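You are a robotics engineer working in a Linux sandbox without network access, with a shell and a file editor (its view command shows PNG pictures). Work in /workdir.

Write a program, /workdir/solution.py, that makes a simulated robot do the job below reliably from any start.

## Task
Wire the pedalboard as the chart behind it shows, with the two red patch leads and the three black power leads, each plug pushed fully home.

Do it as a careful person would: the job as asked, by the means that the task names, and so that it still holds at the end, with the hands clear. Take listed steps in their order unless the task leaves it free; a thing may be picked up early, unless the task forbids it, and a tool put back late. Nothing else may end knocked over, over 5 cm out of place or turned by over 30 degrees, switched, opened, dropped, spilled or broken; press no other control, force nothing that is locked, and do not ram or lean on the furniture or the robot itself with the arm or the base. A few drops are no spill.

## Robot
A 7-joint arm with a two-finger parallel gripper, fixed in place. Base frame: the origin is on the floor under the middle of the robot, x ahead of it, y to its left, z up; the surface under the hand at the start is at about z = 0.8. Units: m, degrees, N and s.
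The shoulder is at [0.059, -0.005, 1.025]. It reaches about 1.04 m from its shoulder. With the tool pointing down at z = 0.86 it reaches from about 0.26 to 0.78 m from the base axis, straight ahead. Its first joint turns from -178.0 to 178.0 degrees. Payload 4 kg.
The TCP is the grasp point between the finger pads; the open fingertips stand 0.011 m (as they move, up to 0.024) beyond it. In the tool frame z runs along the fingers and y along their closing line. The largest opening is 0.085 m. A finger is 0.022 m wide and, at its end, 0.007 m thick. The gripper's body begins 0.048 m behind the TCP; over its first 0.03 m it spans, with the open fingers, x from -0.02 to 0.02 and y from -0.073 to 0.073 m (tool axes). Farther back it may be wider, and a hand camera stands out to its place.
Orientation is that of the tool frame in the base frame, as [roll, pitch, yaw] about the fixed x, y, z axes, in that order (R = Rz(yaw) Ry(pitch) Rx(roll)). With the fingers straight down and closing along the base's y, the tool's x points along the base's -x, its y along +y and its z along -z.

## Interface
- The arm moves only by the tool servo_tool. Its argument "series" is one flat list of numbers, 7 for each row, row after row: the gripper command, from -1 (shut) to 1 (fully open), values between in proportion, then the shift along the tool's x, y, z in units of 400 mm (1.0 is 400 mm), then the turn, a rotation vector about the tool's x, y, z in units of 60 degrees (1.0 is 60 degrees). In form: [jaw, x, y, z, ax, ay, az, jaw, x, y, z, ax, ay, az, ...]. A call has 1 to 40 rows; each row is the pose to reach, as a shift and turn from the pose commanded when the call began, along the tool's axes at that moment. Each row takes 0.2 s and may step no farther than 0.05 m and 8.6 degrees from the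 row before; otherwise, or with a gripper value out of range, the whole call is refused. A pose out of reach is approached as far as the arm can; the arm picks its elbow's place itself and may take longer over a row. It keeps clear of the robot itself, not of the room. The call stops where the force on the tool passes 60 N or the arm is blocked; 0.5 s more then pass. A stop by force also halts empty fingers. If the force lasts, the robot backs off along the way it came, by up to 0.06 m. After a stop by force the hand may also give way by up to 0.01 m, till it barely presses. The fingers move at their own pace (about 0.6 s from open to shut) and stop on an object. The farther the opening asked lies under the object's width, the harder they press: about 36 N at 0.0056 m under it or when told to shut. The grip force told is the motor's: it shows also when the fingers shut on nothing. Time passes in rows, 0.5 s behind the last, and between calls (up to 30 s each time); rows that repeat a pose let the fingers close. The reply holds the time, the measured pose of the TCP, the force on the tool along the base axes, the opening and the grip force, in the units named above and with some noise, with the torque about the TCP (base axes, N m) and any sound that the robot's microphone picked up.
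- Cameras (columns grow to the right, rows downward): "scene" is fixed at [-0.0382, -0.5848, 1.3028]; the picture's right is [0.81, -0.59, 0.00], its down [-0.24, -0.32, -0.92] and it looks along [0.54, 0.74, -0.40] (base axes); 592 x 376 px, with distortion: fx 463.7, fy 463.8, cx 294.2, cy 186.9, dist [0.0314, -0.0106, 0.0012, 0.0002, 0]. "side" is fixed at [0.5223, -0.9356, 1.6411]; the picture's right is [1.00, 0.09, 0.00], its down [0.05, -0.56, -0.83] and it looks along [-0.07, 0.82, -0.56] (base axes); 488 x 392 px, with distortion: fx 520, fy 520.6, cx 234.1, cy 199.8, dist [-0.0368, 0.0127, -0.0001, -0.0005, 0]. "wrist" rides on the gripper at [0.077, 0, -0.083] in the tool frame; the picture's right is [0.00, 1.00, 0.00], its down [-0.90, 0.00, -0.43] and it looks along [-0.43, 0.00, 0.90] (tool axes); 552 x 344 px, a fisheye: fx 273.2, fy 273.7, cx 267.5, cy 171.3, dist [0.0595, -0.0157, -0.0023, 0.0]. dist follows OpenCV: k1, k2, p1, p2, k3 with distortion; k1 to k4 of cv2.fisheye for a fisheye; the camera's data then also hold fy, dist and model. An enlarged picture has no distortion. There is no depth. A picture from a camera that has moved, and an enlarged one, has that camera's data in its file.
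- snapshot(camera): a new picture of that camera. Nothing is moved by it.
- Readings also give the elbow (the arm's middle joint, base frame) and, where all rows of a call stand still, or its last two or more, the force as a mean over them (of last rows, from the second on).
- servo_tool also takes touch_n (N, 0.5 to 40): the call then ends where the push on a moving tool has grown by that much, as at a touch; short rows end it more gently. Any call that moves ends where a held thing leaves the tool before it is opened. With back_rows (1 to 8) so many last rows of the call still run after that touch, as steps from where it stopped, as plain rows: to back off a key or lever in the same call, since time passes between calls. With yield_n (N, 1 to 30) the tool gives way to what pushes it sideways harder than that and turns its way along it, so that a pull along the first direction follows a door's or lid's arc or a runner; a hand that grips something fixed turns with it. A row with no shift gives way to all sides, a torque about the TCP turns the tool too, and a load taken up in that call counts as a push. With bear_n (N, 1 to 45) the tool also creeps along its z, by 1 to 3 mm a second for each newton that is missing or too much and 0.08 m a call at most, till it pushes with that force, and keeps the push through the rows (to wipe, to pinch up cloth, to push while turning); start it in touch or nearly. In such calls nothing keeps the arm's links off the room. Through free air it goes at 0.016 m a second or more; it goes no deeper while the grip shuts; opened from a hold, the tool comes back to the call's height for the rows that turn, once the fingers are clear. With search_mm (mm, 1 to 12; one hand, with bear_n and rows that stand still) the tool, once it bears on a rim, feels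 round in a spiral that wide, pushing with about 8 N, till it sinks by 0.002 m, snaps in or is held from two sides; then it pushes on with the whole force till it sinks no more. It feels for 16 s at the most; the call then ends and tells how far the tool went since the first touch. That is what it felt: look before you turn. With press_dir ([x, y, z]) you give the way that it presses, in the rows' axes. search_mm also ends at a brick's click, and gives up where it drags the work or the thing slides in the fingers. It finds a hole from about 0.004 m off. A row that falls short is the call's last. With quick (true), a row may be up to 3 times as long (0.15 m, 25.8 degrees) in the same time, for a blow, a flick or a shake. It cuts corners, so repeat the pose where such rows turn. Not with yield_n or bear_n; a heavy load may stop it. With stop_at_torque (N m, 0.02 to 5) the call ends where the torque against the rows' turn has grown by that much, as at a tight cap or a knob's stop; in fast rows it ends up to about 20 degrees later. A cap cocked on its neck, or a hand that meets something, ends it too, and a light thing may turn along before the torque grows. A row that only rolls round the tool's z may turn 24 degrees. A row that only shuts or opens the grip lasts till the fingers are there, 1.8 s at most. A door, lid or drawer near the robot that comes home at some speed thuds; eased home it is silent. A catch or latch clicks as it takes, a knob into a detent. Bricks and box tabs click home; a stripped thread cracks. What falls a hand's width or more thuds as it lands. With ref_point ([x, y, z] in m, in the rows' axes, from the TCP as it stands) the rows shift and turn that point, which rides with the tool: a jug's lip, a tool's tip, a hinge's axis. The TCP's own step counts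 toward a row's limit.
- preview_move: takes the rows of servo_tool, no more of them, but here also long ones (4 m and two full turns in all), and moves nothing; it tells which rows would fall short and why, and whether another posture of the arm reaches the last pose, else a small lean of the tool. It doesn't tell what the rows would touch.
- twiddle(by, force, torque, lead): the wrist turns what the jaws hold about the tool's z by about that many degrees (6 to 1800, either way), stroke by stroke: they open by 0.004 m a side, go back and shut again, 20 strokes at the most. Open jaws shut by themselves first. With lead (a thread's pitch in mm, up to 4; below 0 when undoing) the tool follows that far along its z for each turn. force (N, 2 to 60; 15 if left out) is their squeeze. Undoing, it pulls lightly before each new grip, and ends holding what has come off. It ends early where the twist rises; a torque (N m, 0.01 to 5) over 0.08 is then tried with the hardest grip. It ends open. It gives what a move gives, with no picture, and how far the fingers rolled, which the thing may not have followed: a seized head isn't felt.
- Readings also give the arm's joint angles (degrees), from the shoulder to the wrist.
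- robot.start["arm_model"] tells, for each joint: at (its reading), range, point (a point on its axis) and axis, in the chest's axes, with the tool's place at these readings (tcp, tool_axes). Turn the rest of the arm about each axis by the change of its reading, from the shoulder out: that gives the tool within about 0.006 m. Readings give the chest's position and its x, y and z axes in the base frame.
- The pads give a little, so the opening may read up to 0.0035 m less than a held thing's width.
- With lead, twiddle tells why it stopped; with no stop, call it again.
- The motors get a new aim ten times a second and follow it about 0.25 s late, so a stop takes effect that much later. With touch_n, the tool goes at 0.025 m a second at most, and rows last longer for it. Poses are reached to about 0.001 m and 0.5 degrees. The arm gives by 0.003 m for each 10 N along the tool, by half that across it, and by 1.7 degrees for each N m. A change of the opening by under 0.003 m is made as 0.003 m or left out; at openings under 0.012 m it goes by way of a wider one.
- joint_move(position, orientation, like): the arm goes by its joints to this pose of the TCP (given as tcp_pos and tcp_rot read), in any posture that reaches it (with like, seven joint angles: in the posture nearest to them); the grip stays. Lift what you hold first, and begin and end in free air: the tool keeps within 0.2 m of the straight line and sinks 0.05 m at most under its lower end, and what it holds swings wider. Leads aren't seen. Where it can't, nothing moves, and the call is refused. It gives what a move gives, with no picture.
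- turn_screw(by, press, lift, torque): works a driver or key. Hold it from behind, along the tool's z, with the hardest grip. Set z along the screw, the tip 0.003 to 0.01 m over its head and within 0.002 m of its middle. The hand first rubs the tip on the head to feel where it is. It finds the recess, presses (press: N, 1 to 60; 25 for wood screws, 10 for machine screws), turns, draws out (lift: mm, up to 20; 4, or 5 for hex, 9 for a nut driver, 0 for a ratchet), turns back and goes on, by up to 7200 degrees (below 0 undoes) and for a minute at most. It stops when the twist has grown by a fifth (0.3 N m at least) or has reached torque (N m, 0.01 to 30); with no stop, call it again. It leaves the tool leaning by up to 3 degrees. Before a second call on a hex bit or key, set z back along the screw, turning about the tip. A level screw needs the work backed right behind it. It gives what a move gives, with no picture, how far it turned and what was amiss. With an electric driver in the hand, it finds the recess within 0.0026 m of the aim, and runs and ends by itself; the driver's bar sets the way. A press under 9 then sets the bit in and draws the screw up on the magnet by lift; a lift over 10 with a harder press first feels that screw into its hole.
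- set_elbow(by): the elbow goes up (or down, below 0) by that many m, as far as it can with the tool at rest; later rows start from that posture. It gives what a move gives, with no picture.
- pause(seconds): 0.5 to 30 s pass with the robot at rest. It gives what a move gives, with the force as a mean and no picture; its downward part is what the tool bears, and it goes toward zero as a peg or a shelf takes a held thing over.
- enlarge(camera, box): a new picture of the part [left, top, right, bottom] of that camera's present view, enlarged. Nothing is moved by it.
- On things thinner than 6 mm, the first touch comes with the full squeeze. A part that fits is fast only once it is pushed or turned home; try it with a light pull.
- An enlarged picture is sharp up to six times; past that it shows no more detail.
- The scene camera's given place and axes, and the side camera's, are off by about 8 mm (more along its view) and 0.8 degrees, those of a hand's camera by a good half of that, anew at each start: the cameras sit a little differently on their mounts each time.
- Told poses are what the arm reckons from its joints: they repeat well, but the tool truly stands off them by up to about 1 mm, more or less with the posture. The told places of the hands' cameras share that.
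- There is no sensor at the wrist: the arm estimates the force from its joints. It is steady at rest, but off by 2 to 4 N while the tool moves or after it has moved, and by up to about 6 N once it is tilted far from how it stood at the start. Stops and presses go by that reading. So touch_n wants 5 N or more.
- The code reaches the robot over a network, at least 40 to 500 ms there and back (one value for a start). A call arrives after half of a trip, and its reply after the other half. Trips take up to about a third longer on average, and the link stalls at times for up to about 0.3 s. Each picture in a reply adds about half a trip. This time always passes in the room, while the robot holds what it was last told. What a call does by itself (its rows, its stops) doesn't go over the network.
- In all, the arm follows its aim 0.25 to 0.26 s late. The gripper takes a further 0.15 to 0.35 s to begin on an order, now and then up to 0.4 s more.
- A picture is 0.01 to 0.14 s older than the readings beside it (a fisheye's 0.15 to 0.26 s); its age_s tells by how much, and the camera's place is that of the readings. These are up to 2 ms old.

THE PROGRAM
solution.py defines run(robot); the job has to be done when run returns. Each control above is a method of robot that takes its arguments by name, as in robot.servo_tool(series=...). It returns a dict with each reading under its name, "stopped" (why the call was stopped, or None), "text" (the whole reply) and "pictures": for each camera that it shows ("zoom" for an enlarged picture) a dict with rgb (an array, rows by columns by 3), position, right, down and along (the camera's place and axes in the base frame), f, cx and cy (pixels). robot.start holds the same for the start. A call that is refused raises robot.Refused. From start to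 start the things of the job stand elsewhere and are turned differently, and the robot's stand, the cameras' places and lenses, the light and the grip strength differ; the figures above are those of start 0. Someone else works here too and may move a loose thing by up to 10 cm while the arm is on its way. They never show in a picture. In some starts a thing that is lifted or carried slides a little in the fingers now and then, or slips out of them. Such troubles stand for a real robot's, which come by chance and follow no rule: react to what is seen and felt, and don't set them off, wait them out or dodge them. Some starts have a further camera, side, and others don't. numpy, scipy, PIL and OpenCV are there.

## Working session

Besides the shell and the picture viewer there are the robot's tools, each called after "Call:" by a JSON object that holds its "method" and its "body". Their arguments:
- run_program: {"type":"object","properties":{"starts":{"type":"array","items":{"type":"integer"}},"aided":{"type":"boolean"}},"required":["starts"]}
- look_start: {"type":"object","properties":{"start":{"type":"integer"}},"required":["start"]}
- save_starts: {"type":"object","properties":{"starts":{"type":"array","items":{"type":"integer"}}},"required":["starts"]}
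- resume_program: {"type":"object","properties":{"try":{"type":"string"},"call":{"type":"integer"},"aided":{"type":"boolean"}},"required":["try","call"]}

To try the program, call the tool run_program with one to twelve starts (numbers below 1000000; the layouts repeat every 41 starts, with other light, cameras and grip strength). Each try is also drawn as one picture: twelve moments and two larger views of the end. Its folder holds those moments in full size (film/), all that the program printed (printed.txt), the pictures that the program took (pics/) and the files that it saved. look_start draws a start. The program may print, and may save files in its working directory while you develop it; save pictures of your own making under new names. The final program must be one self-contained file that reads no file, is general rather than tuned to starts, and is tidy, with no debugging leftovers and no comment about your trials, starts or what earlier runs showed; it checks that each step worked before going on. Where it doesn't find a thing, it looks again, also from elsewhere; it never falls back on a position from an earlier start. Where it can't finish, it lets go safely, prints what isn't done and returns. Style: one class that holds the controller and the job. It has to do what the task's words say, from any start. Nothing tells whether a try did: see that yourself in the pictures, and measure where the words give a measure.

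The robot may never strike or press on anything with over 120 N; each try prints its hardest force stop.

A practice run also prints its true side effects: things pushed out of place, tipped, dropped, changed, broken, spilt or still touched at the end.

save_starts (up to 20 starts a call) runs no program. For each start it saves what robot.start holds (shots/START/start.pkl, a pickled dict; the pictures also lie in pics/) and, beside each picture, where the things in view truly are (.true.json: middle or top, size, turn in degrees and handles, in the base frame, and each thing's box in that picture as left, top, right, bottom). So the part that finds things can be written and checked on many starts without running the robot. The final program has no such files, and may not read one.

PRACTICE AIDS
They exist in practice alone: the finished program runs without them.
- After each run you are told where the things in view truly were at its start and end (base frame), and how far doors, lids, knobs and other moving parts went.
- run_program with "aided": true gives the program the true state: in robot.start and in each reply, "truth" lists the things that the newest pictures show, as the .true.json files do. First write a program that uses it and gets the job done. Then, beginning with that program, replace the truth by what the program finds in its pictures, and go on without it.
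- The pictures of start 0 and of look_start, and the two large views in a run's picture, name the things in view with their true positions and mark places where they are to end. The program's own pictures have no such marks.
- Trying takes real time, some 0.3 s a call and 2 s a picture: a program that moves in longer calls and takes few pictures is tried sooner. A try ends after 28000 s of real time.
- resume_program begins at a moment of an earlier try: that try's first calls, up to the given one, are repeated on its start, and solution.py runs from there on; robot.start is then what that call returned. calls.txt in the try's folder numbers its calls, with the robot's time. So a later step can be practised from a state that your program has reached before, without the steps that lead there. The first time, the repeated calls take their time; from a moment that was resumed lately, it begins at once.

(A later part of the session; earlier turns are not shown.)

View /workdir/tmp/a.png

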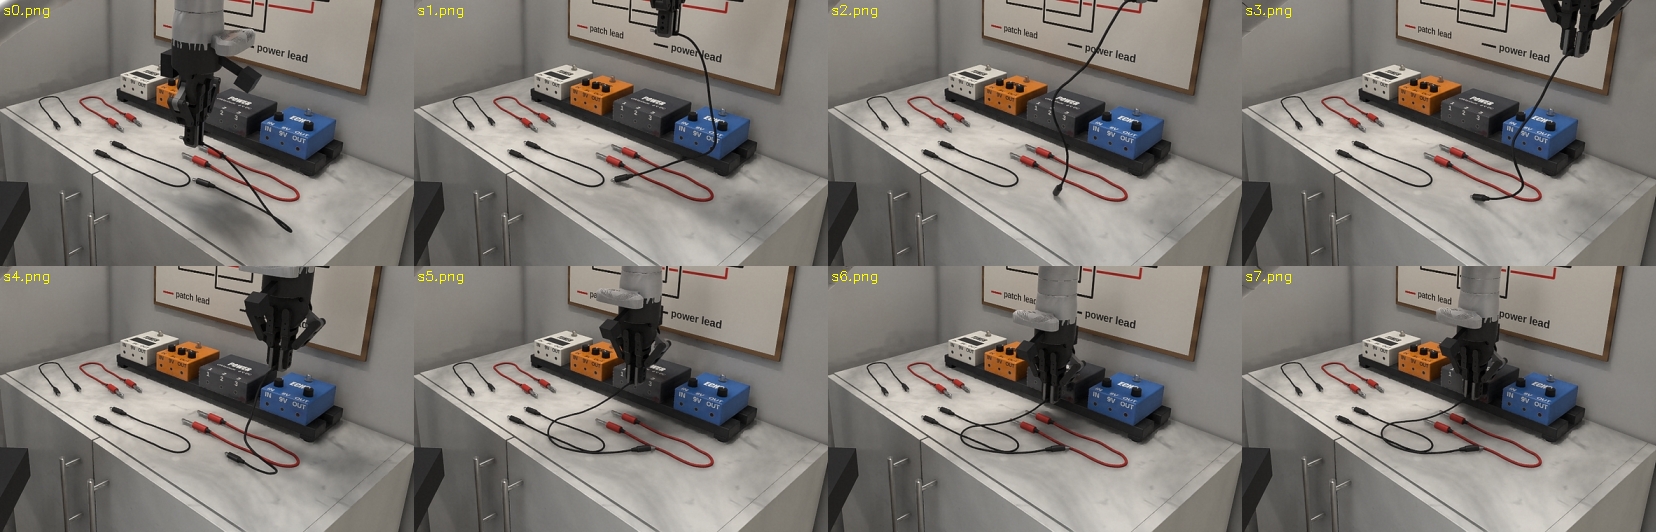

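```bash
cd /workdir && ls && wc -l src/*.py && cat src/00_head.py src/10_motion.py src/20_camera.py
```

```text
__pycache__
ba0.py
build.sh
d1.py
d2.py
d3.py
d4.py
devbase.py
devdraw.py
devlog.py
ed.py
geo.py
grid.py
kin.py
mont.py
off.py
pics
ring.py
runs
shots
show.sh
showp.py
solution.py
src
start0
t_chart.py
t_coarse.py
t_det.py
t_edge.py
t_mos.py
tmp
vis.py
   67 src/00_head.py
  127 src/10_motion.py
   83 src/20_camera.py
  120 src/30_board.py
   55 src/40_chart.py
  255 src/50_leads.py
  138 src/60_grasp.py
  845 total
"""Wires a pedalboard as the chart behind it shows.

Lengths are in metres and angles in degrees. A pose is [x, y, z, heading, tilt, roll] in the base
frame: heading is the way a held plug points (the hand camera rides behind it), tilt swings the
fingers toward the heading and roll turns them about it. The board frame has its origin on the table
under the middle of the socket faces, x into the pedals and y to the left.
"""
from itertools import combinations
from types import SimpleNamespace

import cv2
import numpy as np
from scipy.optimize import least_squares
from scipy.spatial.transform import Rotation

FINGERS_DOWN = np.diag([-1.0, 1.0, -1.0])
UP = np.array([0.0, 0.0, 1.0])

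# The pedalboard, from left to right.
SOCKET_NAMES = ['TUNER IN', 'TUNER 9V', 'TUNER OUT', 'DRIVE IN', 'DRIVE 9V', 'DRIVE OUT',
                'POWER 1', 'POWER 2', 'POWER 3', 'ECHO IN', 'ECHO 9V', 'ECHO OUT']
SOCKET_Y = np.array([0.2302, 0.1995, 0.1688, 0.1057, 0.0750, 0.0443,
                     -0.0274, -0.0622, -0.0970, -0.1688, -0.1995, -0.2302])
SOCKET_COLOUR = ['red', 'black', 'red'] * 2 + ['black'] * 3 + ['red', 'black', 'red']
SOCKET_HEIGHT = 0.049
BOARD_HALF_LENGTH = 0.265
PEDALS_HALF_LENGTH = 0.252
BOARD_DEPTH = 0.12
TABLE_DEPTH = 0.235
TABLE_HALF_LENGTH = 0.375
WALL_X = 0.16

# The plugs: lengths from the tip backward, the diameters, and the rim of the matching socket.
PLUGS = {
    'red': SimpleNamespace(shaft=0.030, body=0.030, boot=0.010, grip=0.045, width=0.014,
                           boot_widths=(0.0084, 0.0060), cable=0.005, rim=0.0037),
    'black': SimpleNamespace(shaft=0.0095, body=0.0245, boot=0.010, grip=0.028, width=0.011,
                             boot_widths=(0.0084, 0.0060), cable=0.0036, rim=0.0032),
}

FULL_OPENING = 0.085
FINGER_REACH = 0.0242
ARM_REACH = 0.728
WRIST_TO_TCP = 0.3095
TRAVEL_HEIGHT = 0.13


class Unfinished(Exception):
    """The job can't be carried on."""


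class PedalboardWiring:
    """The controller and the job."""

    def __init__(self, robot):
        self.robot = robot
        self.pose = np.zeros(6)
        self.jaw = 1.0
        self.note(robot.start)
        self.table = 0.8
        self.board = None
        self.wrist = robot.start['pictures']['wrist']
        self.wrist_place = self.axes.T @ (np.array(self.wrist['position']) - self.pose[:3])
        self.wrist_axes = self.axes.T @ self.camera_axes(self.wrist)
        self.wrist_error = np.zeros(6)
        self.filled = {}

    # ------------------------------------------------------------------ moving

    @staticmethod
    def rotation(pose):
        angles = [pose[3], -pose[4], pose[5]]
        return Rotation.from_euler('ZYX', angles, degrees=True).as_matrix() @ FINGERS_DOWN

    @staticmethod
    def direction(heading):
        return np.array([np.cos(np.radians(heading)), np.sin(np.radians(heading)), 0.0])

    @staticmethod
    def wrap(angle, middle=0.0):
        return (angle - middle + 180.0) % 360.0 - 180.0 + middle

    def note(self, reply):
        """Takes the readings of a reply over."""
        self.reading = reply
        self.axes = Rotation.from_euler('xyz', reply['tcp_rot'], degrees=True).as_matrix()
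        yaw, pitch, roll = Rotation.from_matrix(self.axes @ FINGERS_DOWN).as_euler('ZYX', degrees=True)
        self.pose = np.array([*reply['tcp_pos'], self.wrap(yaw, self.pose[3]), -pitch, roll])
        return reply

    def servo(self, poses, **options):
        """One call of the servo, with a row for each pose."""
        series = []
        for pose in poses:
            shift = self.axes.T @ (pose[:3] - self.pose[:3])
            turn = Rotation.from_matrix(self.axes.T @ self.rotation(pose)).as_rotvec(degrees=True)
            series += [self.jaw, *(shift / 0.4), *(turn / 60.0)]
        reply = self.robot.servo_tool(series=[float(value) for value in series], **options)
        self.pose[3] = (self.pose[3] + poses[-1][3]) / 2
        return self.note(reply)

    def move(self, *waypoints, step=0.04, turn=7.5, **options):
        """Goes through the waypoints in straight lines and tells whether it arrived."""
        poses, last = [], self.pose
        for waypoint in waypoints:
            change = np.asarray(waypoint, float) - last
            count = max(1, int(np.ceil(max(np.linalg.norm(change[:3]) / step,
                                           np.linalg.norm(change[3:]) / turn))))
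            poses += [last + change * (k + 1) / count for k in range(count)]
            last = poses[-1]
        poses += [last] * (1 if options else 4)
        while poses:
            count = 1
            while count < min(40, len(poses)) and abs(poses[count][3] - self.pose[3]) < 150:
                count += 1
            part, poses = poses[:count], poses[count:]
            reply = self.servo(part, **options)
            if reply['stopped'] or not self.is_at(part[-1]):
                return False
        return True

    def is_at(self, pose):
        return (np.linalg.norm(self.pose[:3] - pose[:3]) < 0.006
                and np.abs(self.pose[3:] - pose[3:]).max() < 3.0)

    def set_opening(self, opening):
        """Sets the opening that the next move asks for."""
        self.jaw = float(np.clip(2 * opening / FULL_OPENING - 1, -1, 1))

    def tool_for(self, joints):
        """The tool's position and axes at the given joint angles."""
        model = self.robot.start['arm_model']
        turn, shift = np.eye(3), np.zeros(3)
        for axis, point, at, angle in zip(model['axis'], model['point'], model['at'], joints):
            step = Rotation.from_rotvec(np.multiply(axis, angle - at), degrees=True).as_matrix()
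            shift = shift + turn @ (point - step @ point)
            turn = turn @ step
        position = turn @ model['tcp'] + shift + self.robot.start['chest position']
        return position, turn @ np.transpose(model['tool_axes'])

    def take_posture(self, joints, pose=None):
        """Goes by the joints to a posture, or to a pose in the posture nearest to it."""
        position, axes = self.tool_for(joints) if pose is None else (pose[:3], self.rotation(pose))
        try:
            reply = self.robot.joint_move(
                position=[float(value) for value in position],
                orientation=Rotation.from_matrix(axes).as_euler('xyz', degrees=True).tolist(),
                like=[float(angle) for angle in joints])
        except self.robot.Refused:
            return False
        self.pose[3] = self.board[2]
        self.note(reply)
        return not reply['stopped'] and np.linalg.norm(self.pose[:3] - position) < 0.02

    def bearing(self, point):
        """The way to a point as seen from the arm's first joint."""
        offset = point[:2] - self.shoulder()[:2]
        return np.degrees(np.arctan2(offset[1], offset[0]))

    def shoulder(self):
        points, chest = self.robot.start['arm_model']['point'], self.robot.start['chest position']
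        return np.array([points[0][0], points[0][1], points[1][2]]) + chest

    def turn_wrist_over(self):
        """Brings the camera behind the fingers, with the hand raised toward the chart."""
        bearing = self.bearing(self.to_base([0, 0, 0]))
        joints = self.reading['joint angles']
        folded = [bearing, -18, 0, 126, 0, 20, np.clip(joints[6], -150, 150)]
        if not self.take_posture(folded):
            self.take_posture(np.add(joints, folded) / 2)
            self.take_posture(folded)
        if not self.take_posture([bearing, -20, 0, 122, -165, -16, -14]):
            raise Unfinished('the wrist could not be turned over')

    def take_working_posture(self, pose):
        """Goes to a pose with the elbow on the right, where the hand can turn far both ways."""
        joints = [self.bearing(pose) - 48, 26, -72, 91, -155, -81, -26]
        if not self.take_posture(joints, pose):
            if not (self.take_posture(joints) and self.move(pose)):
                raise Unfinished('the arm could not take its working posture')

    def to_base(self, point, board=None):
        """Board coordinates to base coordinates."""
        x, y, heading = self.board if board is None else board
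        turn = Rotation.from_euler('z', heading, degrees=True).as_matrix()
        return np.asarray(point, float) @ turn.T + [x, y, self.table]

    def to_board(self, point):
        turn = Rotation.from_euler('z', self.board[2], degrees=True).as_matrix()
        return (np.asarray(point, float)[..., :3] - [*self.board[:2], self.table]) @ turn

    def board_pose(self, x, y, height, heading=0.0, tilt=0.0):
        return np.array([*self.to_base([x, y, height]), self.board[2] + heading, tilt, 0.0])

    # ------------------------------------------------------------------ cameras

    @staticmethod
    def camera_axes(picture):
        return np.column_stack([picture['right'], picture['down'], picture['along']])

    def corrected(self, picture, error):
        """The hand camera's picture with the error of its mount taken out."""
        told = picture.get('told', picture)
        axes = self.camera_axes(told)
        right, down, along = (axes @ Rotation.from_rotvec(error[3:]).as_matrix()).T
        return dict(told, told=told, position=told['position'] + axes @ error[:3],
                    right=right, down=down, along=along)

    def project(self, picture, points):
        """The pixels at which points appear."""
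        local = (np.asarray(points, float) - picture['position']) @ self.camera_axes(picture)
        x, y, z = np.moveaxis(local, -1, 0)
        if picture.get('model') == 'fisheye':
            radius = np.hypot(x, y) + 1e-12
            angle = np.arctan2(radius, z)
            scale = angle * np.polyval([*picture['dist'][::-1], 1], angle ** 2) / radius
            x, y = x * scale, y * scale
        else:
            x, y = x / np.maximum(z, 1e-3), y / np.maximum(z, 1e-3)
            if 'dist' in picture:
                k1, k2, p1, p2, k3 = picture['dist']
                r2 = np.minimum(x * x + y * y, 1.5)
                scale = np.polyval([k3, k2, k1, 1], r2)
                x, y = (x * scale + 2 * p1 * x * y + p2 * (r2 + 2 * x * x),
                        y * scale + 2 * p2 * x * y + p1 * (r2 + 2 * y * y))
        return np.stack([picture['f'] * x + picture['cx'],
                         picture.get('fy', picture['f']) * y + picture['cy']], -1)

    def rectify(self, picture, origin, across, down, columns, rows):
        """What a picture shows of a plane, and which part of that plane it covers."""
        grid = (origin + np.arange(columns)[None, :, None] * across
                + np.arange(rows)[:, None, None] * down)
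        pixels = self.project(picture, grid).astype(np.float32)
        height, width = picture['rgb'].shape[:2]
        covered = ((pixels > 0.5) & (pixels < [width - 1.5, height - 1.5])).all(-1)
        image = cv2.remap(picture['rgb'], pixels[..., 0], pixels[..., 1], cv2.INTER_LINEAR,
                          borderMode=cv2.BORDER_REPLICATE)
        return image, covered

    def snapshot(self, camera='wrist'):
        picture = self.robot.snapshot(camera=camera)['pictures'][camera]
        return self.corrected(picture, self.wrist_error) if camera == 'wrist' else picture

    def zoom(self, points, camera=None):
        """An enlarged picture that takes in the points, from the hand camera or a fixed one."""
        if camera is None:
            right, down, along = (self.axes @ self.wrist_axes).T
            view = self.corrected(dict(self.wrist, position=self.pose[:3] + self.axes @ self.wrist_place,
                                       right=right, down=down, along=along), self.wrist_error)
        else:
            view = self.robot.start['pictures'][camera]
        axes = self.camera_axes(view)
        local = (np.asarray(points, float) - view['position']) @ axes
        slopes = local[:, :2] / np.maximum(local[:, 2:], 0.01)
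        middle, half = (slopes.min(0) + slopes.max(0)) / 2, np.ptp(slopes, axis=0).max() / 2
        # The box is squared up round its middle, so a flat one through the middle is enough.
        (left, row), (right, other_row) = self.project(view, view['position'] + np.array(
            [[middle[0] - half, middle[1], 1], [middle[0] + half, middle[1], 1]]) @ axes.T)
        height, width = view['rgb'].shape[:2]
        left, row = np.clip(left, 0, width - 40), np.clip((row + other_row) / 2, 10, height - 10)
        box = [int(value) for value in (left, row - 10, np.clip(right, left + 40, width), row + 10)]
        picture = self.robot.enlarge(camera=camera or 'wrist', box=box)['pictures']['zoom']
        return picture if camera else self.corrected(picture, self.wrist_error)

    @staticmethod
    def white_balanced(image):
        """The image as floats, scaled so that its bright grey parts read one."""
        pixels = image.reshape(-1, 3)[::7].astype(np.float32) + 1
        value = pixels.mean(1)
        grey = (value >= np.percentile(value, 55)) & (np.ptp(pixels, axis=1) < 0.45 * value)
        return image.astype(np.float32) / np.median(pixels[grey] if grey.any() else pixels, axis=0)

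    @staticmethod
    def disc(diameter):
        size = max(1, int(round(diameter)) | 1)
        return cv2.getStructuringElement(cv2.MORPH_ELLIPSE, (size, size))
```

```bash
cd /workdir && cat src/30_board.py src/40_chart.py
```

```text
    # ------------------------------------------------------------------ the board

    def colour_patches(self, image, resolution, least_area):
        """The blue and the orange patches of an image, each as [left, top, width, height, area, x, y]."""
        hue, saturation, value = cv2.split(cv2.cvtColor(image, cv2.COLOR_RGB2HSV))
        patches = []
        for low, high, least_saturation in ((195, 245, 0.45), (16, 45, 0.6)):
            mask = (hue > low) & (hue < high) & (saturation > least_saturation) & (value > 0.15)
            kernel = np.ones((int(0.018 / resolution) | 1,) * 2, np.uint8)
            mask = cv2.morphologyEx(mask.astype(np.uint8), cv2.MORPH_CLOSE, kernel)
            mask = cv2.morphologyEx(mask, cv2.MORPH_OPEN, kernel)
            _, _, stats, middles = cv2.connectedComponentsWithStats(mask)
            patches.append([patch for patch in np.hstack([stats, middles])[1:]
                            if least_area < patch[4] * resolution ** 2 < 0.04])
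        return patches

    def board_by_colour(self, picture):
        """The board's rough place, from the blue and the orange pedal, or None."""
        resolution, origin = 0.003, np.array([-1.05, -1.05, self.table + 0.068])
        balanced = dict(picture, rgb=self.white_balanced(picture['rgb']))
        image, covered = self.rectify(balanced, origin, np.array([resolution, 0, 0]),
                                      np.array([0, resolution, 0]), 700, 700)
        blues, oranges = self.colour_patches(image * covered[..., None], resolution, 0.004)
        spacing = SOCKET_Y[4] - SOCKET_Y[10]
        pairs = [(origin[:2] + blue[5:] * resolution, origin[:2] + orange[5:] * resolution)
                 for blue in blues for orange in oranges]
        misfits = [abs(np.linalg.norm(orange - blue) - spacing) for blue, orange in pairs]
        if not pairs or min(misfits) > 0.06:
            return None
        blue, orange = pairs[np.argmin(misfits)]
        left = (orange - blue) / np.linalg.norm(orange - blue)
        ahead = np.array([left[1], -left[0]])
        middle = (blue + orange) / 2 - left * (SOCKET_Y[4] + SOCKET_Y[10]) / 2 - ahead * 0.05
        return np.array([*middle, np.degrees(np.arctan2(ahead[1], ahead[0]))])

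    def socket(self, index, board=None):
        return self.to_base([0, SOCKET_Y[index], SOCKET_HEIGHT], board)

    @staticmethod
    def ring_scores(image, radius):
        """For each pixel, how much it looks like the middle of a dark hole of that radius."""
        grey = cv2.GaussianBlur(np.log(image.astype(np.float32).mean(2) + 10), (0, 0), 1.0)
        gx, gy = cv2.Sobel(grey, cv2.CV_32F, 1, 0) / 8, cv2.Sobel(grey, cv2.CV_32F, 0, 1) / 8
        weight = 1 / (np.hypot(gx, gy) + 0.02)
        reach = int(radius + 4)
        y, x = np.mgrid[-reach:reach + 1, -reach:reach + 1].astype(np.float32)
        distance = np.hypot(x, y) + 1e-6
        ring = np.exp(-(distance - radius) ** 2 / 2)
        ring /= ring.sum() * distance
        return cv2.filter2D(gx * weight, -1, ring * x) + cv2.filter2D(gy * weight, -1, ring * y)

    def find_sockets(self, picture, sockets, reach):
        """Searches a picture for sockets near their expected places. Gives {socket: pixel}."""
        resolution = 0.0002
        margin, slack = int(0.0065 / resolution), int(0.002 / resolution)
        half = int(reach / resolution) + margin
        across, down = self.direction(self.board[2] - 90) * resolution, -UP * resolution
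        scores = {}
        for index in sockets:
            image, covered = self.rectify(picture, self.socket(index) - half * (across + down),
                                          across, down, 2 * half + 1, 2 * half + 1)
            radius = PLUGS[SOCKET_COLOUR[index]].rim / resolution
            scales = (0.93, 1.0, 1.07) if reach > 0.01 else (1.0,)
            scores[index] = np.max([self.ring_scores(image, radius * scale) for scale in scales], 0) * covered
        joint = sum(cv2.dilate(score, self.disc(2 * slack)) + 0.1 * score for score in scores.values())
        best = np.array(cv2.minMaxLoc(joint[margin:-margin, margin:-margin])[3]) + margin
        found = {}
        for index, score in scores.items():
            x, y = best - 2 * slack
            _, peak, _, (dx, dy) = cv2.minMaxLoc(score[y:y + 4 * slack + 1, x:x + 4 * slack + 1])
            if peak > 0.4:
                near = np.maximum(score[y + dy - 3:y + dy + 4, x + dx - 3:x + dx + 4] - 0.75 * peak, 0)
                middle = np.array([near.sum(0), near.sum(1)]) @ np.arange(-3, 4) / near.sum()
                column, row = middle + [x + dx, y + dy] - half
                found[index] = self.project(picture, self.socket(index) + column * across + row * down)
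        return found

    def look_at_sockets(self, sockets, heading=0.0, distance=0.085, height=0.14, reach=0.02):
        """Views neighbouring sockets from the front. Gives a list of (picture, socket, pixel)."""
        x, y, _ = [0, SOCKET_Y[sockets].mean(), 0] - distance * self.direction(heading)
        if not self.move(self.board_pose(x, y, height, heading)):
            return []
        span = np.ptp(SOCKET_Y[sockets]) / 2 + reach + 0.008
        picture = self.zoom(self.to_base([[0, SOCKET_Y[sockets].mean() + side * span, SOCKET_HEIGHT + rise]
                                          for side in (-1, 1) for rise in (-0.025, 0.025)]))
        return [(picture, *item) for item in self.find_sockets(picture, sockets, reach).items()]

    def fit_board(self, sightings, with_camera=False):
        """Fits the board's place, and if asked the camera's mount, to sightings of sockets."""
        def misfits(values):
            error = values[3:] if with_camera else self.wrist_error
            parts = [(self.project(self.corrected(picture, error), self.socket(index, values[:3])) - pixel)
                     * 0.2 / picture['f'] / 0.0003 for picture, index, pixel in sightings]
            return np.concatenate([*parts, error[:3] / 0.005, error[3:] / 0.01,
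                                   [(values[2] - self.board[2]) / 5]])

        start = np.r_[self.board, self.wrist_error if with_camera else []]
        fit = least_squares(misfits, start, loss='soft_l1', x_scale='jac')
        self.board = fit.x[:3]
        if with_camera:
            self.wrist_error = fit.x[3:]
        return np.median(np.linalg.norm(fit.fun[:2 * len(sightings)].reshape(-1, 2), axis=1)) * 0.0003

    def overview_pose(self):
        return self.board_pose(-0.13, 0.0, 0.33, tilt=18.0)

    def calibrate(self):
        """Measures the board's place and the error of the hand camera's mount together."""
        sightings = []
        views = [(1, 0, 0.085, 0.14), (0, 0, 0.085, 0.14), (1, -35, 0.085, 0.14), (1, 35, 0.085, 0.14),
                 (1, 0, 0.13, 0.22), (2, 0, 0.04, 0.125), (3, -30, 0.085, 0.14), (3, 0, 0.085, 0.14),
                 (3, 30, 0.085, 0.14)]
        for pedal, heading, distance, height in views:
            sockets = list(range(3 * pedal, 3 * pedal + 3))
            seen = self.look_at_sockets(sockets, heading, distance, height)
            if len(seen) == 3:
                sightings += seen
                self.fit_board(sightings, with_camera=True)
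        return len(sightings) >= 18 and self.fit_board(sightings, with_camera=True) < 0.001

    # ------------------------------------------------------------------ the chart

    def read_chart(self, picture):
        """The leads that the chart shows, as (colour, socket, socket), or None if they don't add up."""
        resolution = 0.0015
        image, covered = self.rectify(dict(picture, rgb=self.white_balanced(picture['rgb'])),
                                      self.to_base([WALL_X, 0.55, 0.55]),
                                      self.direction(self.board[2] - 90) * resolution,
                                      -UP * resolution, 734, 300)
        blues, oranges = self.colour_patches(image * covered[..., None], resolution, 0.004)
        paper = cv2.morphologyEx(cv2.GaussianBlur(image, (0, 0), 1), cv2.MORPH_CLOSE, np.ones((11, 11)))
        shade = image / (paper + 1e-3)
        for blue in blues:
            for orange in oranges:
                if blue[5] - orange[5] > 2 * orange[2] and abs(blue[6] - orange[6]) < orange[3] / 3:
                    leads = self.follow_chart_lines(shade, orange, blue)
                    if sorted(lead[0] for lead in leads) == ['black'] * 3 + ['red'] * 2:
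                        return leads
        return None

    @staticmethod
    def follow_chart_lines(shade, orange, blue):
        """Follows the line under each socket of the chart down to its corner and pairs the corners."""
        ink = (shade[..., 1] < 0.68).astype(np.uint8)
        upright = cv2.morphologyEx(ink, cv2.MORPH_OPEN, np.ones((7, 1)))
        thick_ink = cv2.dilate(ink, np.ones((7, 1)))
        feet = [np.array([box[0] + box[2] / 2, box[1] + box[3]]) for box in (orange, blue)]
        corners = {}
        for index, y in enumerate(SOCKET_Y):
            share = (SOCKET_Y[4] - y) / (SOCKET_Y[4] - SOCKET_Y[10])
            column, top = (feet[0] + share * (feet[1] - feet[0]) + [0, 5]).astype(int)
            if not 8 <= column < ink.shape[1] - 8:
                return []
            line, gap, reach = [], 0, 7
            for row in range(top, len(ink)):
                hits = np.flatnonzero(upright[row, column - reach:column + reach + 1])
                if len(hits):
                    column, gap, reach = column - reach + int(hits.mean() + 0.5), 0, 2
                    line.append((row, column))
                elif (gap := gap + 1) > 12:
                    break
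            if len(line) >= 6 and line[0][0] < top + 8:
                red, green, _ = np.median(shade[tuple(np.transpose(line))], axis=0)
                corners[index] = ('red' if red > green + 0.2 else 'black', np.array(line[-1]) - [1, 0])
        leads = []
        for first, second in combinations(corners, 2):
            (colour, start), (other_colour, end) = corners[first], corners[second]
            along = np.linspace(start, end, 100).round().astype(int)
            if (colour == other_colour == SOCKET_COLOUR[first] == SOCKET_COLOUR[second]
                    and abs(start[0] - end[0]) < 4 + 0.05 * abs(start[1] - end[1])
                    and thick_ink[tuple(along.T)].mean() > 0.8):
                leads.append((colour, first, second))
        ends = sorted(index for lead in leads for index in lead[1:])
        return leads if ends == sorted(corners) else []
```

```bash
cd /workdir && cat src/50_leads.py
```

```text
    # ------------------------------------------------------------------ seeing the leads

    def table_view(self, pictures, middle, heading, size, resolution):
        """Pictures from one place laid onto a level plane, with soft masks of the red and black things."""
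        across, down = self.direction(heading - 90) * resolution, -self.direction(heading) * resolution
        columns, rows = (int(side / resolution) for side in size)
        origin = middle - across * columns / 2 - down * rows / 2
        shade, seen = np.ones((rows, columns, 3), np.float32), np.zeros((rows, columns), bool)
        window = int(0.032 / resolution) | 1
        for picture in pictures:
            image, covered = self.rectify(picture, origin, across, down, columns, rows)
            image = cv2.GaussianBlur(image.astype(np.float32) + 2, (0, 0), 0.6)
            ground = cv2.morphologyEx(cv2.blur(image, (3, 3)), cv2.MORPH_CLOSE, np.ones((window, window)))
            shade[covered] = (image / cv2.blur(ground, (5, 5)))[covered]
            seen |= covered
        red, green, blue = cv2.split(shade)
        redness = np.clip(((red - (green + blue) / 2) / (red + (green + blue) / 2 + 0.1) - 0.12) / 0.2, 0, 1)
        blackness = np.clip((0.72 - shade.mean(2)) / 0.3, 0, 1) * (1 - redness)
        view = SimpleNamespace(origin=origin, across=across, down=down, resolution=resolution,
                               eye=pictures[0]['position'])
        outline = self.view_pixels(view, self.to_base(
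            [[x, side * (half + 0.004), z] for x in (-0.003, BOARD_DEPTH) for side in (-1, 1)
             for half, z in ((BOARD_HALF_LENGTH, 0.0), (BOARD_HALF_LENGTH, 0.033), (PEDALS_HALF_LENGTH, 0.08))]))
        view.hidden = (~seen).astype(np.float32)
        cv2.fillConvexPoly(view.hidden, cv2.convexHull(outline.round().astype(np.int32)), 1.0)
        view.mask = {'red': redness * (1 - view.hidden), 'black': blackness * (1 - view.hidden)}
        return view

    @staticmethod
    def view_pixels(view, points):
        """Where points appear in a table view."""
        rays = np.asarray(points, float) - view.eye
        hits = view.eye + rays * (view.origin[2] - view.eye[2]) / rays[..., 2:]
        return (hits - view.origin) @ np.column_stack([view.across, view.down]) / view.resolution ** 2

    @staticmethod
    def view_points(view, pixels):
        return view.origin + np.asarray(pixels, float) @ np.array([view.across, view.down])

    @staticmethod
    def sample(image, pixels):
        flat = pixels.reshape(-1, pixels.shape[-2], 2).astype(np.float32)
        values = [cv2.remap(image, part[..., 0], part[..., 1], cv2.INTER_LINEAR)
                  for part in np.array_split(flat, 1 + len(flat) // 30000)]
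        return np.concatenate(values).reshape(pixels.shape[:-1])

    def plug_scores(self, view, colour, middles, headings):
        """How well a plug fits the view, for each given middle of its body and heading."""
        shape = PLUGS[colour]
        own, black = view.mask[colour], view.mask['black']
        either = np.maximum(own, 0.8 * view.mask['black' if colour == 'red' else 'red'])
        ahead = np.stack([np.cos(np.radians(headings)), np.sin(np.radians(headings)), 0 * headings], -1)
        left = np.cross(UP, ahead)
        slant = (middles - view.eye) / (view.eye[2] - middles[:, 2:])
        # A round body seen at a slant looks wider and longer.
        wider = np.hypot(1, (slant * left).sum(1))[:, None]
        longer = np.abs((slant * ahead).sum(1))[:, None]
        half, radius, margin = shape.body / 2, shape.width / 2, 0.0011

        def mean(mask, along, aside):
            along, aside = np.broadcast_arrays(along + 0 * wider, aside + 0 * wider)
            points = middles[:, None] + along[..., None] * ahead[:, None] + aside[..., None] * left[:, None]
            return self.sample(mask, self.view_pixels(view, points)).mean(1)

        flank = np.tile(np.linspace(-0.85, 0.85, 7), 2) * half
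        sides = np.repeat([-1, 1], 7)
        shoulders = np.array([-0.8, -0.7, 0.7, 0.8]) * radius
        end = half + 0.66 * radius * longer
        body = mean(either, flank, sides * (radius * wider - margin))
        core = mean(own, flank, sides * radius * 0.35)
        flanks = mean(own, flank, sides * (radius * wider + margin))
        front = mean(either, end - margin, shoulders * wider) - mean(own, end + margin, shoulders * wider)
        rear = mean(either, margin - end, shoulders * wider) - mean(own, -end - 2 * margin, shoulders * wider)
        boot = mean(black, -half - np.linspace(0.4, 0.8, 4) * shape.boot, 0)
        cable = mean(either, -half - shape.boot - np.linspace(0.002, 0.008, 4), 0)
        beyond = mean(own, half + np.linspace(0.004, 0.02, 8), 0)
        return (0.3 * body + 0.2 * core - 0.35 * flanks + 0.16 * front + 0.08 * rear
                + 0.14 * boot + 0.12 * cable - 0.15 * beyond)

    def fit_plug(self, view, colour, middle, heading, reach, swing):
        """The best fitting plug within `reach` of a point and `swing` degrees of a heading."""
        step, angle_step = 0.0015, 7.5
        while step > 0.0001:
            offsets = np.arange(-round(reach / step), round(reach / step) + 1) * step
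            angles = np.arange(-round(swing / angle_step), round(swing / angle_step) + 1) * angle_step
            x, y, angle = (grid.ravel() for grid in np.meshgrid(offsets, offsets, angles))
            middles = middle + np.column_stack([x, y, 0 * x])
            scores = self.plug_scores(view, colour, middles, heading + angle)
            best = scores.argmax()
            middle, heading = middles[best], heading + angle[best]
            reach, swing, step, angle_step = step, angle_step, step / 3, angle_step / 3
        return SimpleNamespace(colour=colour, middle=middle, heading=heading, pitch=0.0, score=scores[best])

    def find_plugs(self, view, colour):
        """The plugs of a colour that lie on the table."""
        solid = cv2.morphologyEx((view.mask[colour] > 0.5).astype(np.uint8), cv2.MORPH_CLOSE, self.disc(3))
        depth = cv2.distanceTransform(solid, cv2.DIST_L2, 5) * view.resolution
        depth = cv2.GaussianBlur(depth, (0, 0), 0.002 / view.resolution)
        fits = []
        while depth.max() > 0.21 * PLUGS[colour].width and len(fits) < 60:
            pixel = cv2.minMaxLoc(depth)[3]
            cv2.circle(depth, pixel, int(0.009 / view.resolution), 0, -1)
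            point = self.view_points(view, pixel)
            if self.to_board(point)[0] > -TABLE_DEPTH - 0.04:
                fits.append(self.fit_plug(view, colour, point, 0.0, 0.006, 180))
        plugs = []
        for fit in sorted(fits, key=lambda fit: -fit.score):
            if fit.score > 0.58 and not any(self.overlap(fit, plug) for plug in plugs):
                plugs.append(fit)
        return plugs

    def overlap(self, plug, other):
        offset = plug.middle - other.middle
        return (abs(offset @ self.direction(other.heading)) < 0.026
                and abs(offset @ self.direction(other.heading + 90)) < 0.008)

    def gap_to_board(self, points):
        """The level distance of points from the pedalboard."""
        x, y, _ = np.moveaxis(self.to_board(points), -1, 0)
        return np.hypot(np.maximum(np.maximum(-x, x - BOARD_DEPTH), 0),
                        np.maximum(np.abs(y) - BOARD_HALF_LENGTH, 0))

    def along_plug(self, plug, distance):
        """The point of a plug's axis that lies so far behind its tip."""
        shape, pitch = PLUGS[plug.colour], np.radians(plug.pitch)
        axis = self.direction(plug.heading) * np.cos(pitch) + UP * np.sin(pitch)
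        return plug.middle + axis * (shape.shaft + shape.body / 2 - distance)

    def cable_end(self, view, plug):
        """The pixel at which a plug's cable leaves it, and its way there as an angle in the view."""
        shape = PLUGS[plug.colour]
        front, back = self.view_pixels(view, [plug.middle,
                                              self.along_plug(plug, shape.shaft + shape.body + shape.boot)])
        return back, np.arctan2(*(back - front)[::-1])

    def trace(self, view, plug, others):
        """Follows a plug's cable by a beam search. Gives the cost and the path to each other plug."""
        stride = 0.006 / view.resolution
        other_colour = 'black' if plug.colour == 'red' else 'red'
        cable = np.max([view.mask[plug.colour], 0.7 * view.mask[other_colour], 0.5 * view.hidden], 0)
        cable = np.minimum(cv2.GaussianBlur(cable, (0, 0), 0.0008 / view.resolution) / 0.8, 1)
        turns = np.radians([0, 5, -5, 11, -11, 19, -19, 30, -30, 44, -44])
        ends = [self.cable_end(view, other) for other in others]
        start, way = self.cable_end(view, plug)
        paths, ways, costs = start[None, None], np.array([way]), np.zeros(1)
        best = [(np.inf, None)] * len(others)
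        for count in range(1, 72):
            parents = np.repeat(np.arange(len(ways)), len(turns))
            ways = (ways[:, None] + turns).ravel()
            steps = stride * np.column_stack([np.cos(ways), np.sin(ways)])
            points = paths[parents, -1, None] + steps[:, None] * np.array([[0.33], [0.67], [1]])
            costs = (costs[:, None] + 2 * turns ** 2).ravel() + 1.5 * (1 - self.sample(cable, points)).mean(1)
            cells = np.column_stack([points[:, -1] * 5 / stride, ways % (2 * np.pi) / 0.15]).round()
            order = costs.argsort()
            keep = order[np.sort(np.unique(cells[order] @ [1e6, 1e2, 1], return_index=True)[1])[:900]]
            paths = np.concatenate([paths[parents[keep]], points[keep, -1:]], 1)
            ways, costs = ways[keep], costs[keep]
            for index, (end, end_way) in enumerate(ends):
                misses = np.linalg.norm(paths[:, -1] - end, axis=1) / stride
                totals = (costs + 2 * np.maximum(misses - 0.6, 0) + 3 * (1 + np.cos(ways - end_way))
                          + 0.5 * max(abs(count - 59) - 6, 0))
                if totals.min() < best[index][0]:
                    best[index] = (totals.min(), self.view_points(view, paths[totals.argmin()]))
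        return best

    def pair_up(self, view, plugs):
        """Gives each plug the partner at its cable's other end, and that cable's path, or None."""
        traces = [self.trace(view, plug, plugs) for plug in plugs]

        def cheapest(rest):
            if not rest:
                return 0.0, []
            first, options = rest[0], []
            for second in rest:
                cost, pairs = cheapest([index for index in rest if index not in (first, second)])
                if second == first:
                    options.append((cost + 13, pairs))
                else:
                    options.append((cost + min(traces[first][second][0], traces[second][first][0]),
                                    pairs + [(first, second)]))
            return min(options)

        for plug in plugs:
            plug.partner = plug.cable = None
        for first, second in cheapest(list(range(len(plugs))))[1]:
            (cost, path), (back_cost, back_path) = traces[first][second], traces[second][first]
            path = path if cost < back_cost else back_path[::-1]
            plugs[first].partner, plugs[first].cable = plugs[second], path
            plugs[second].partner, plugs[second].cable = plugs[first], path[::-1]
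            plugs[first].trace_cost = plugs[second].trace_cost = min(cost, back_cost)

    def plug_outline(self, plug, eye):
        """Points of a plug's outline as seen from behind and above: their places, outward ways and parts."""
        shape = PLUGS[plug.colour]
        tip = self.along_plug(plug, 0)
        axis = tip - self.along_plug(plug, 1)
        side = np.cross(plug.middle - eye, axis)
        side /= np.linalg.norm(side)
        top = np.cross(side, axis)
        top *= np.sign(top @ (eye - plug.middle))
        radius, back = shape.width / 2, shape.shaft + shape.body
        outline = []
        for sign in (-1, 1):
            for distance in np.linspace(shape.shaft + 0.002, back - 0.002, 12):
                outline.append((tip - distance * axis + sign * radius * side, sign * side, 'flank'))
            for share in np.linspace(0.5, 0.85, 5):
                width = np.interp(share, (0, 1), shape.boot_widths)
                outline.append((tip - (back + share * shape.boot) * axis + sign * width / 2 * side,
                                sign * side, 'boot'))
        for angle in np.radians(np.linspace(-40, 40, 9)):
            rim = (radius - 0.0003) * (np.sin(angle) * side + np.cos(angle) * top)
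            outline.append((tip - (shape.shaft + 0.0003) * axis + rim, axis, 'front'))
        return [np.array(column) for column in zip(*outline)]

    def find_edges(self, picture, plug, reach):
        """Where a plug's outline lies in a picture: pixels, their outward ways per metre, and which are clear."""
        points, outward, parts = self.plug_outline(plug, picture['position'])
        pixels = self.project(picture, points)
        ways = (self.project(picture, points + 0.001 * outward) - pixels) / 0.001
        red, green, _ = cv2.split(cv2.GaussianBlur(picture['rgb'].astype(np.float32), (0, 0), 1.0))
        offsets = np.arange(-reach, reach, 0.00005)
        probes = pixels[:, None] + offsets[:, None] * ways[:, None]
        profiles = self.sample(-np.sqrt(red / np.percentile(red, 80)), probes)
        if plug.colour == 'red':
            profiles[parts != 'boot'] = self.sample((red - green) / (red + green + 40), probes)[parts != 'boot']
        drops = profiles[:, :-10] - profiles[:, 10:]
        peaks = drops.max(1, keepdims=True)
        near = np.abs(np.arange(drops.shape[1]) - drops.argmax(1)[:, None]) < 8
        weights = np.maximum(drops - 0.6 * peaks, 0) * near + 1e-9
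        found = weights @ offsets[5:-5] / weights.sum(1)
        return pixels + found[:, None] * ways, ways, peaks[:, 0] > 0.1, parts

    @staticmethod
    def shifted(plug, change):
        """A plug moved by x, y, z, heading and pitch."""
        return SimpleNamespace(colour=plug.colour, middle=plug.middle + change[:3],
                               heading=plug.heading + change[3], pitch=plug.pitch + change[4])

    def fit_outline(self, pictures, plug):
        """Fits a plug's place in space to its edges in the pictures."""
        for reach in (0.0025, 0.0012):
            edges = [self.find_edges(picture, plug, reach) for picture in pictures]

            def misfits(change):
                trial, parts = self.shifted(plug, change), [change / [0.01, 0.01, 0.01, 10, 10]]
                for picture, (pixels, ways, clear, _) in zip(pictures, edges):
                    misses = self.project(picture, self.plug_outline(trial, picture['position'])[0]) - pixels
                    parts.append(((misses * ways).sum(1) / (ways * ways).sum(1))[clear] / 0.0001)
                return np.concatenate(parts)

            fit = least_squares(misfits, np.zeros(5), loss='soft_l1', x_scale=[0.001, 0.001, 0.001, 1, 1])
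            plug = self.shifted(plug, fit.x)
        plug.support = np.sum(np.abs(fit.fun[5:]) < 2.5) / sum(len(edge[0]) for edge in edges)
        return plug
```

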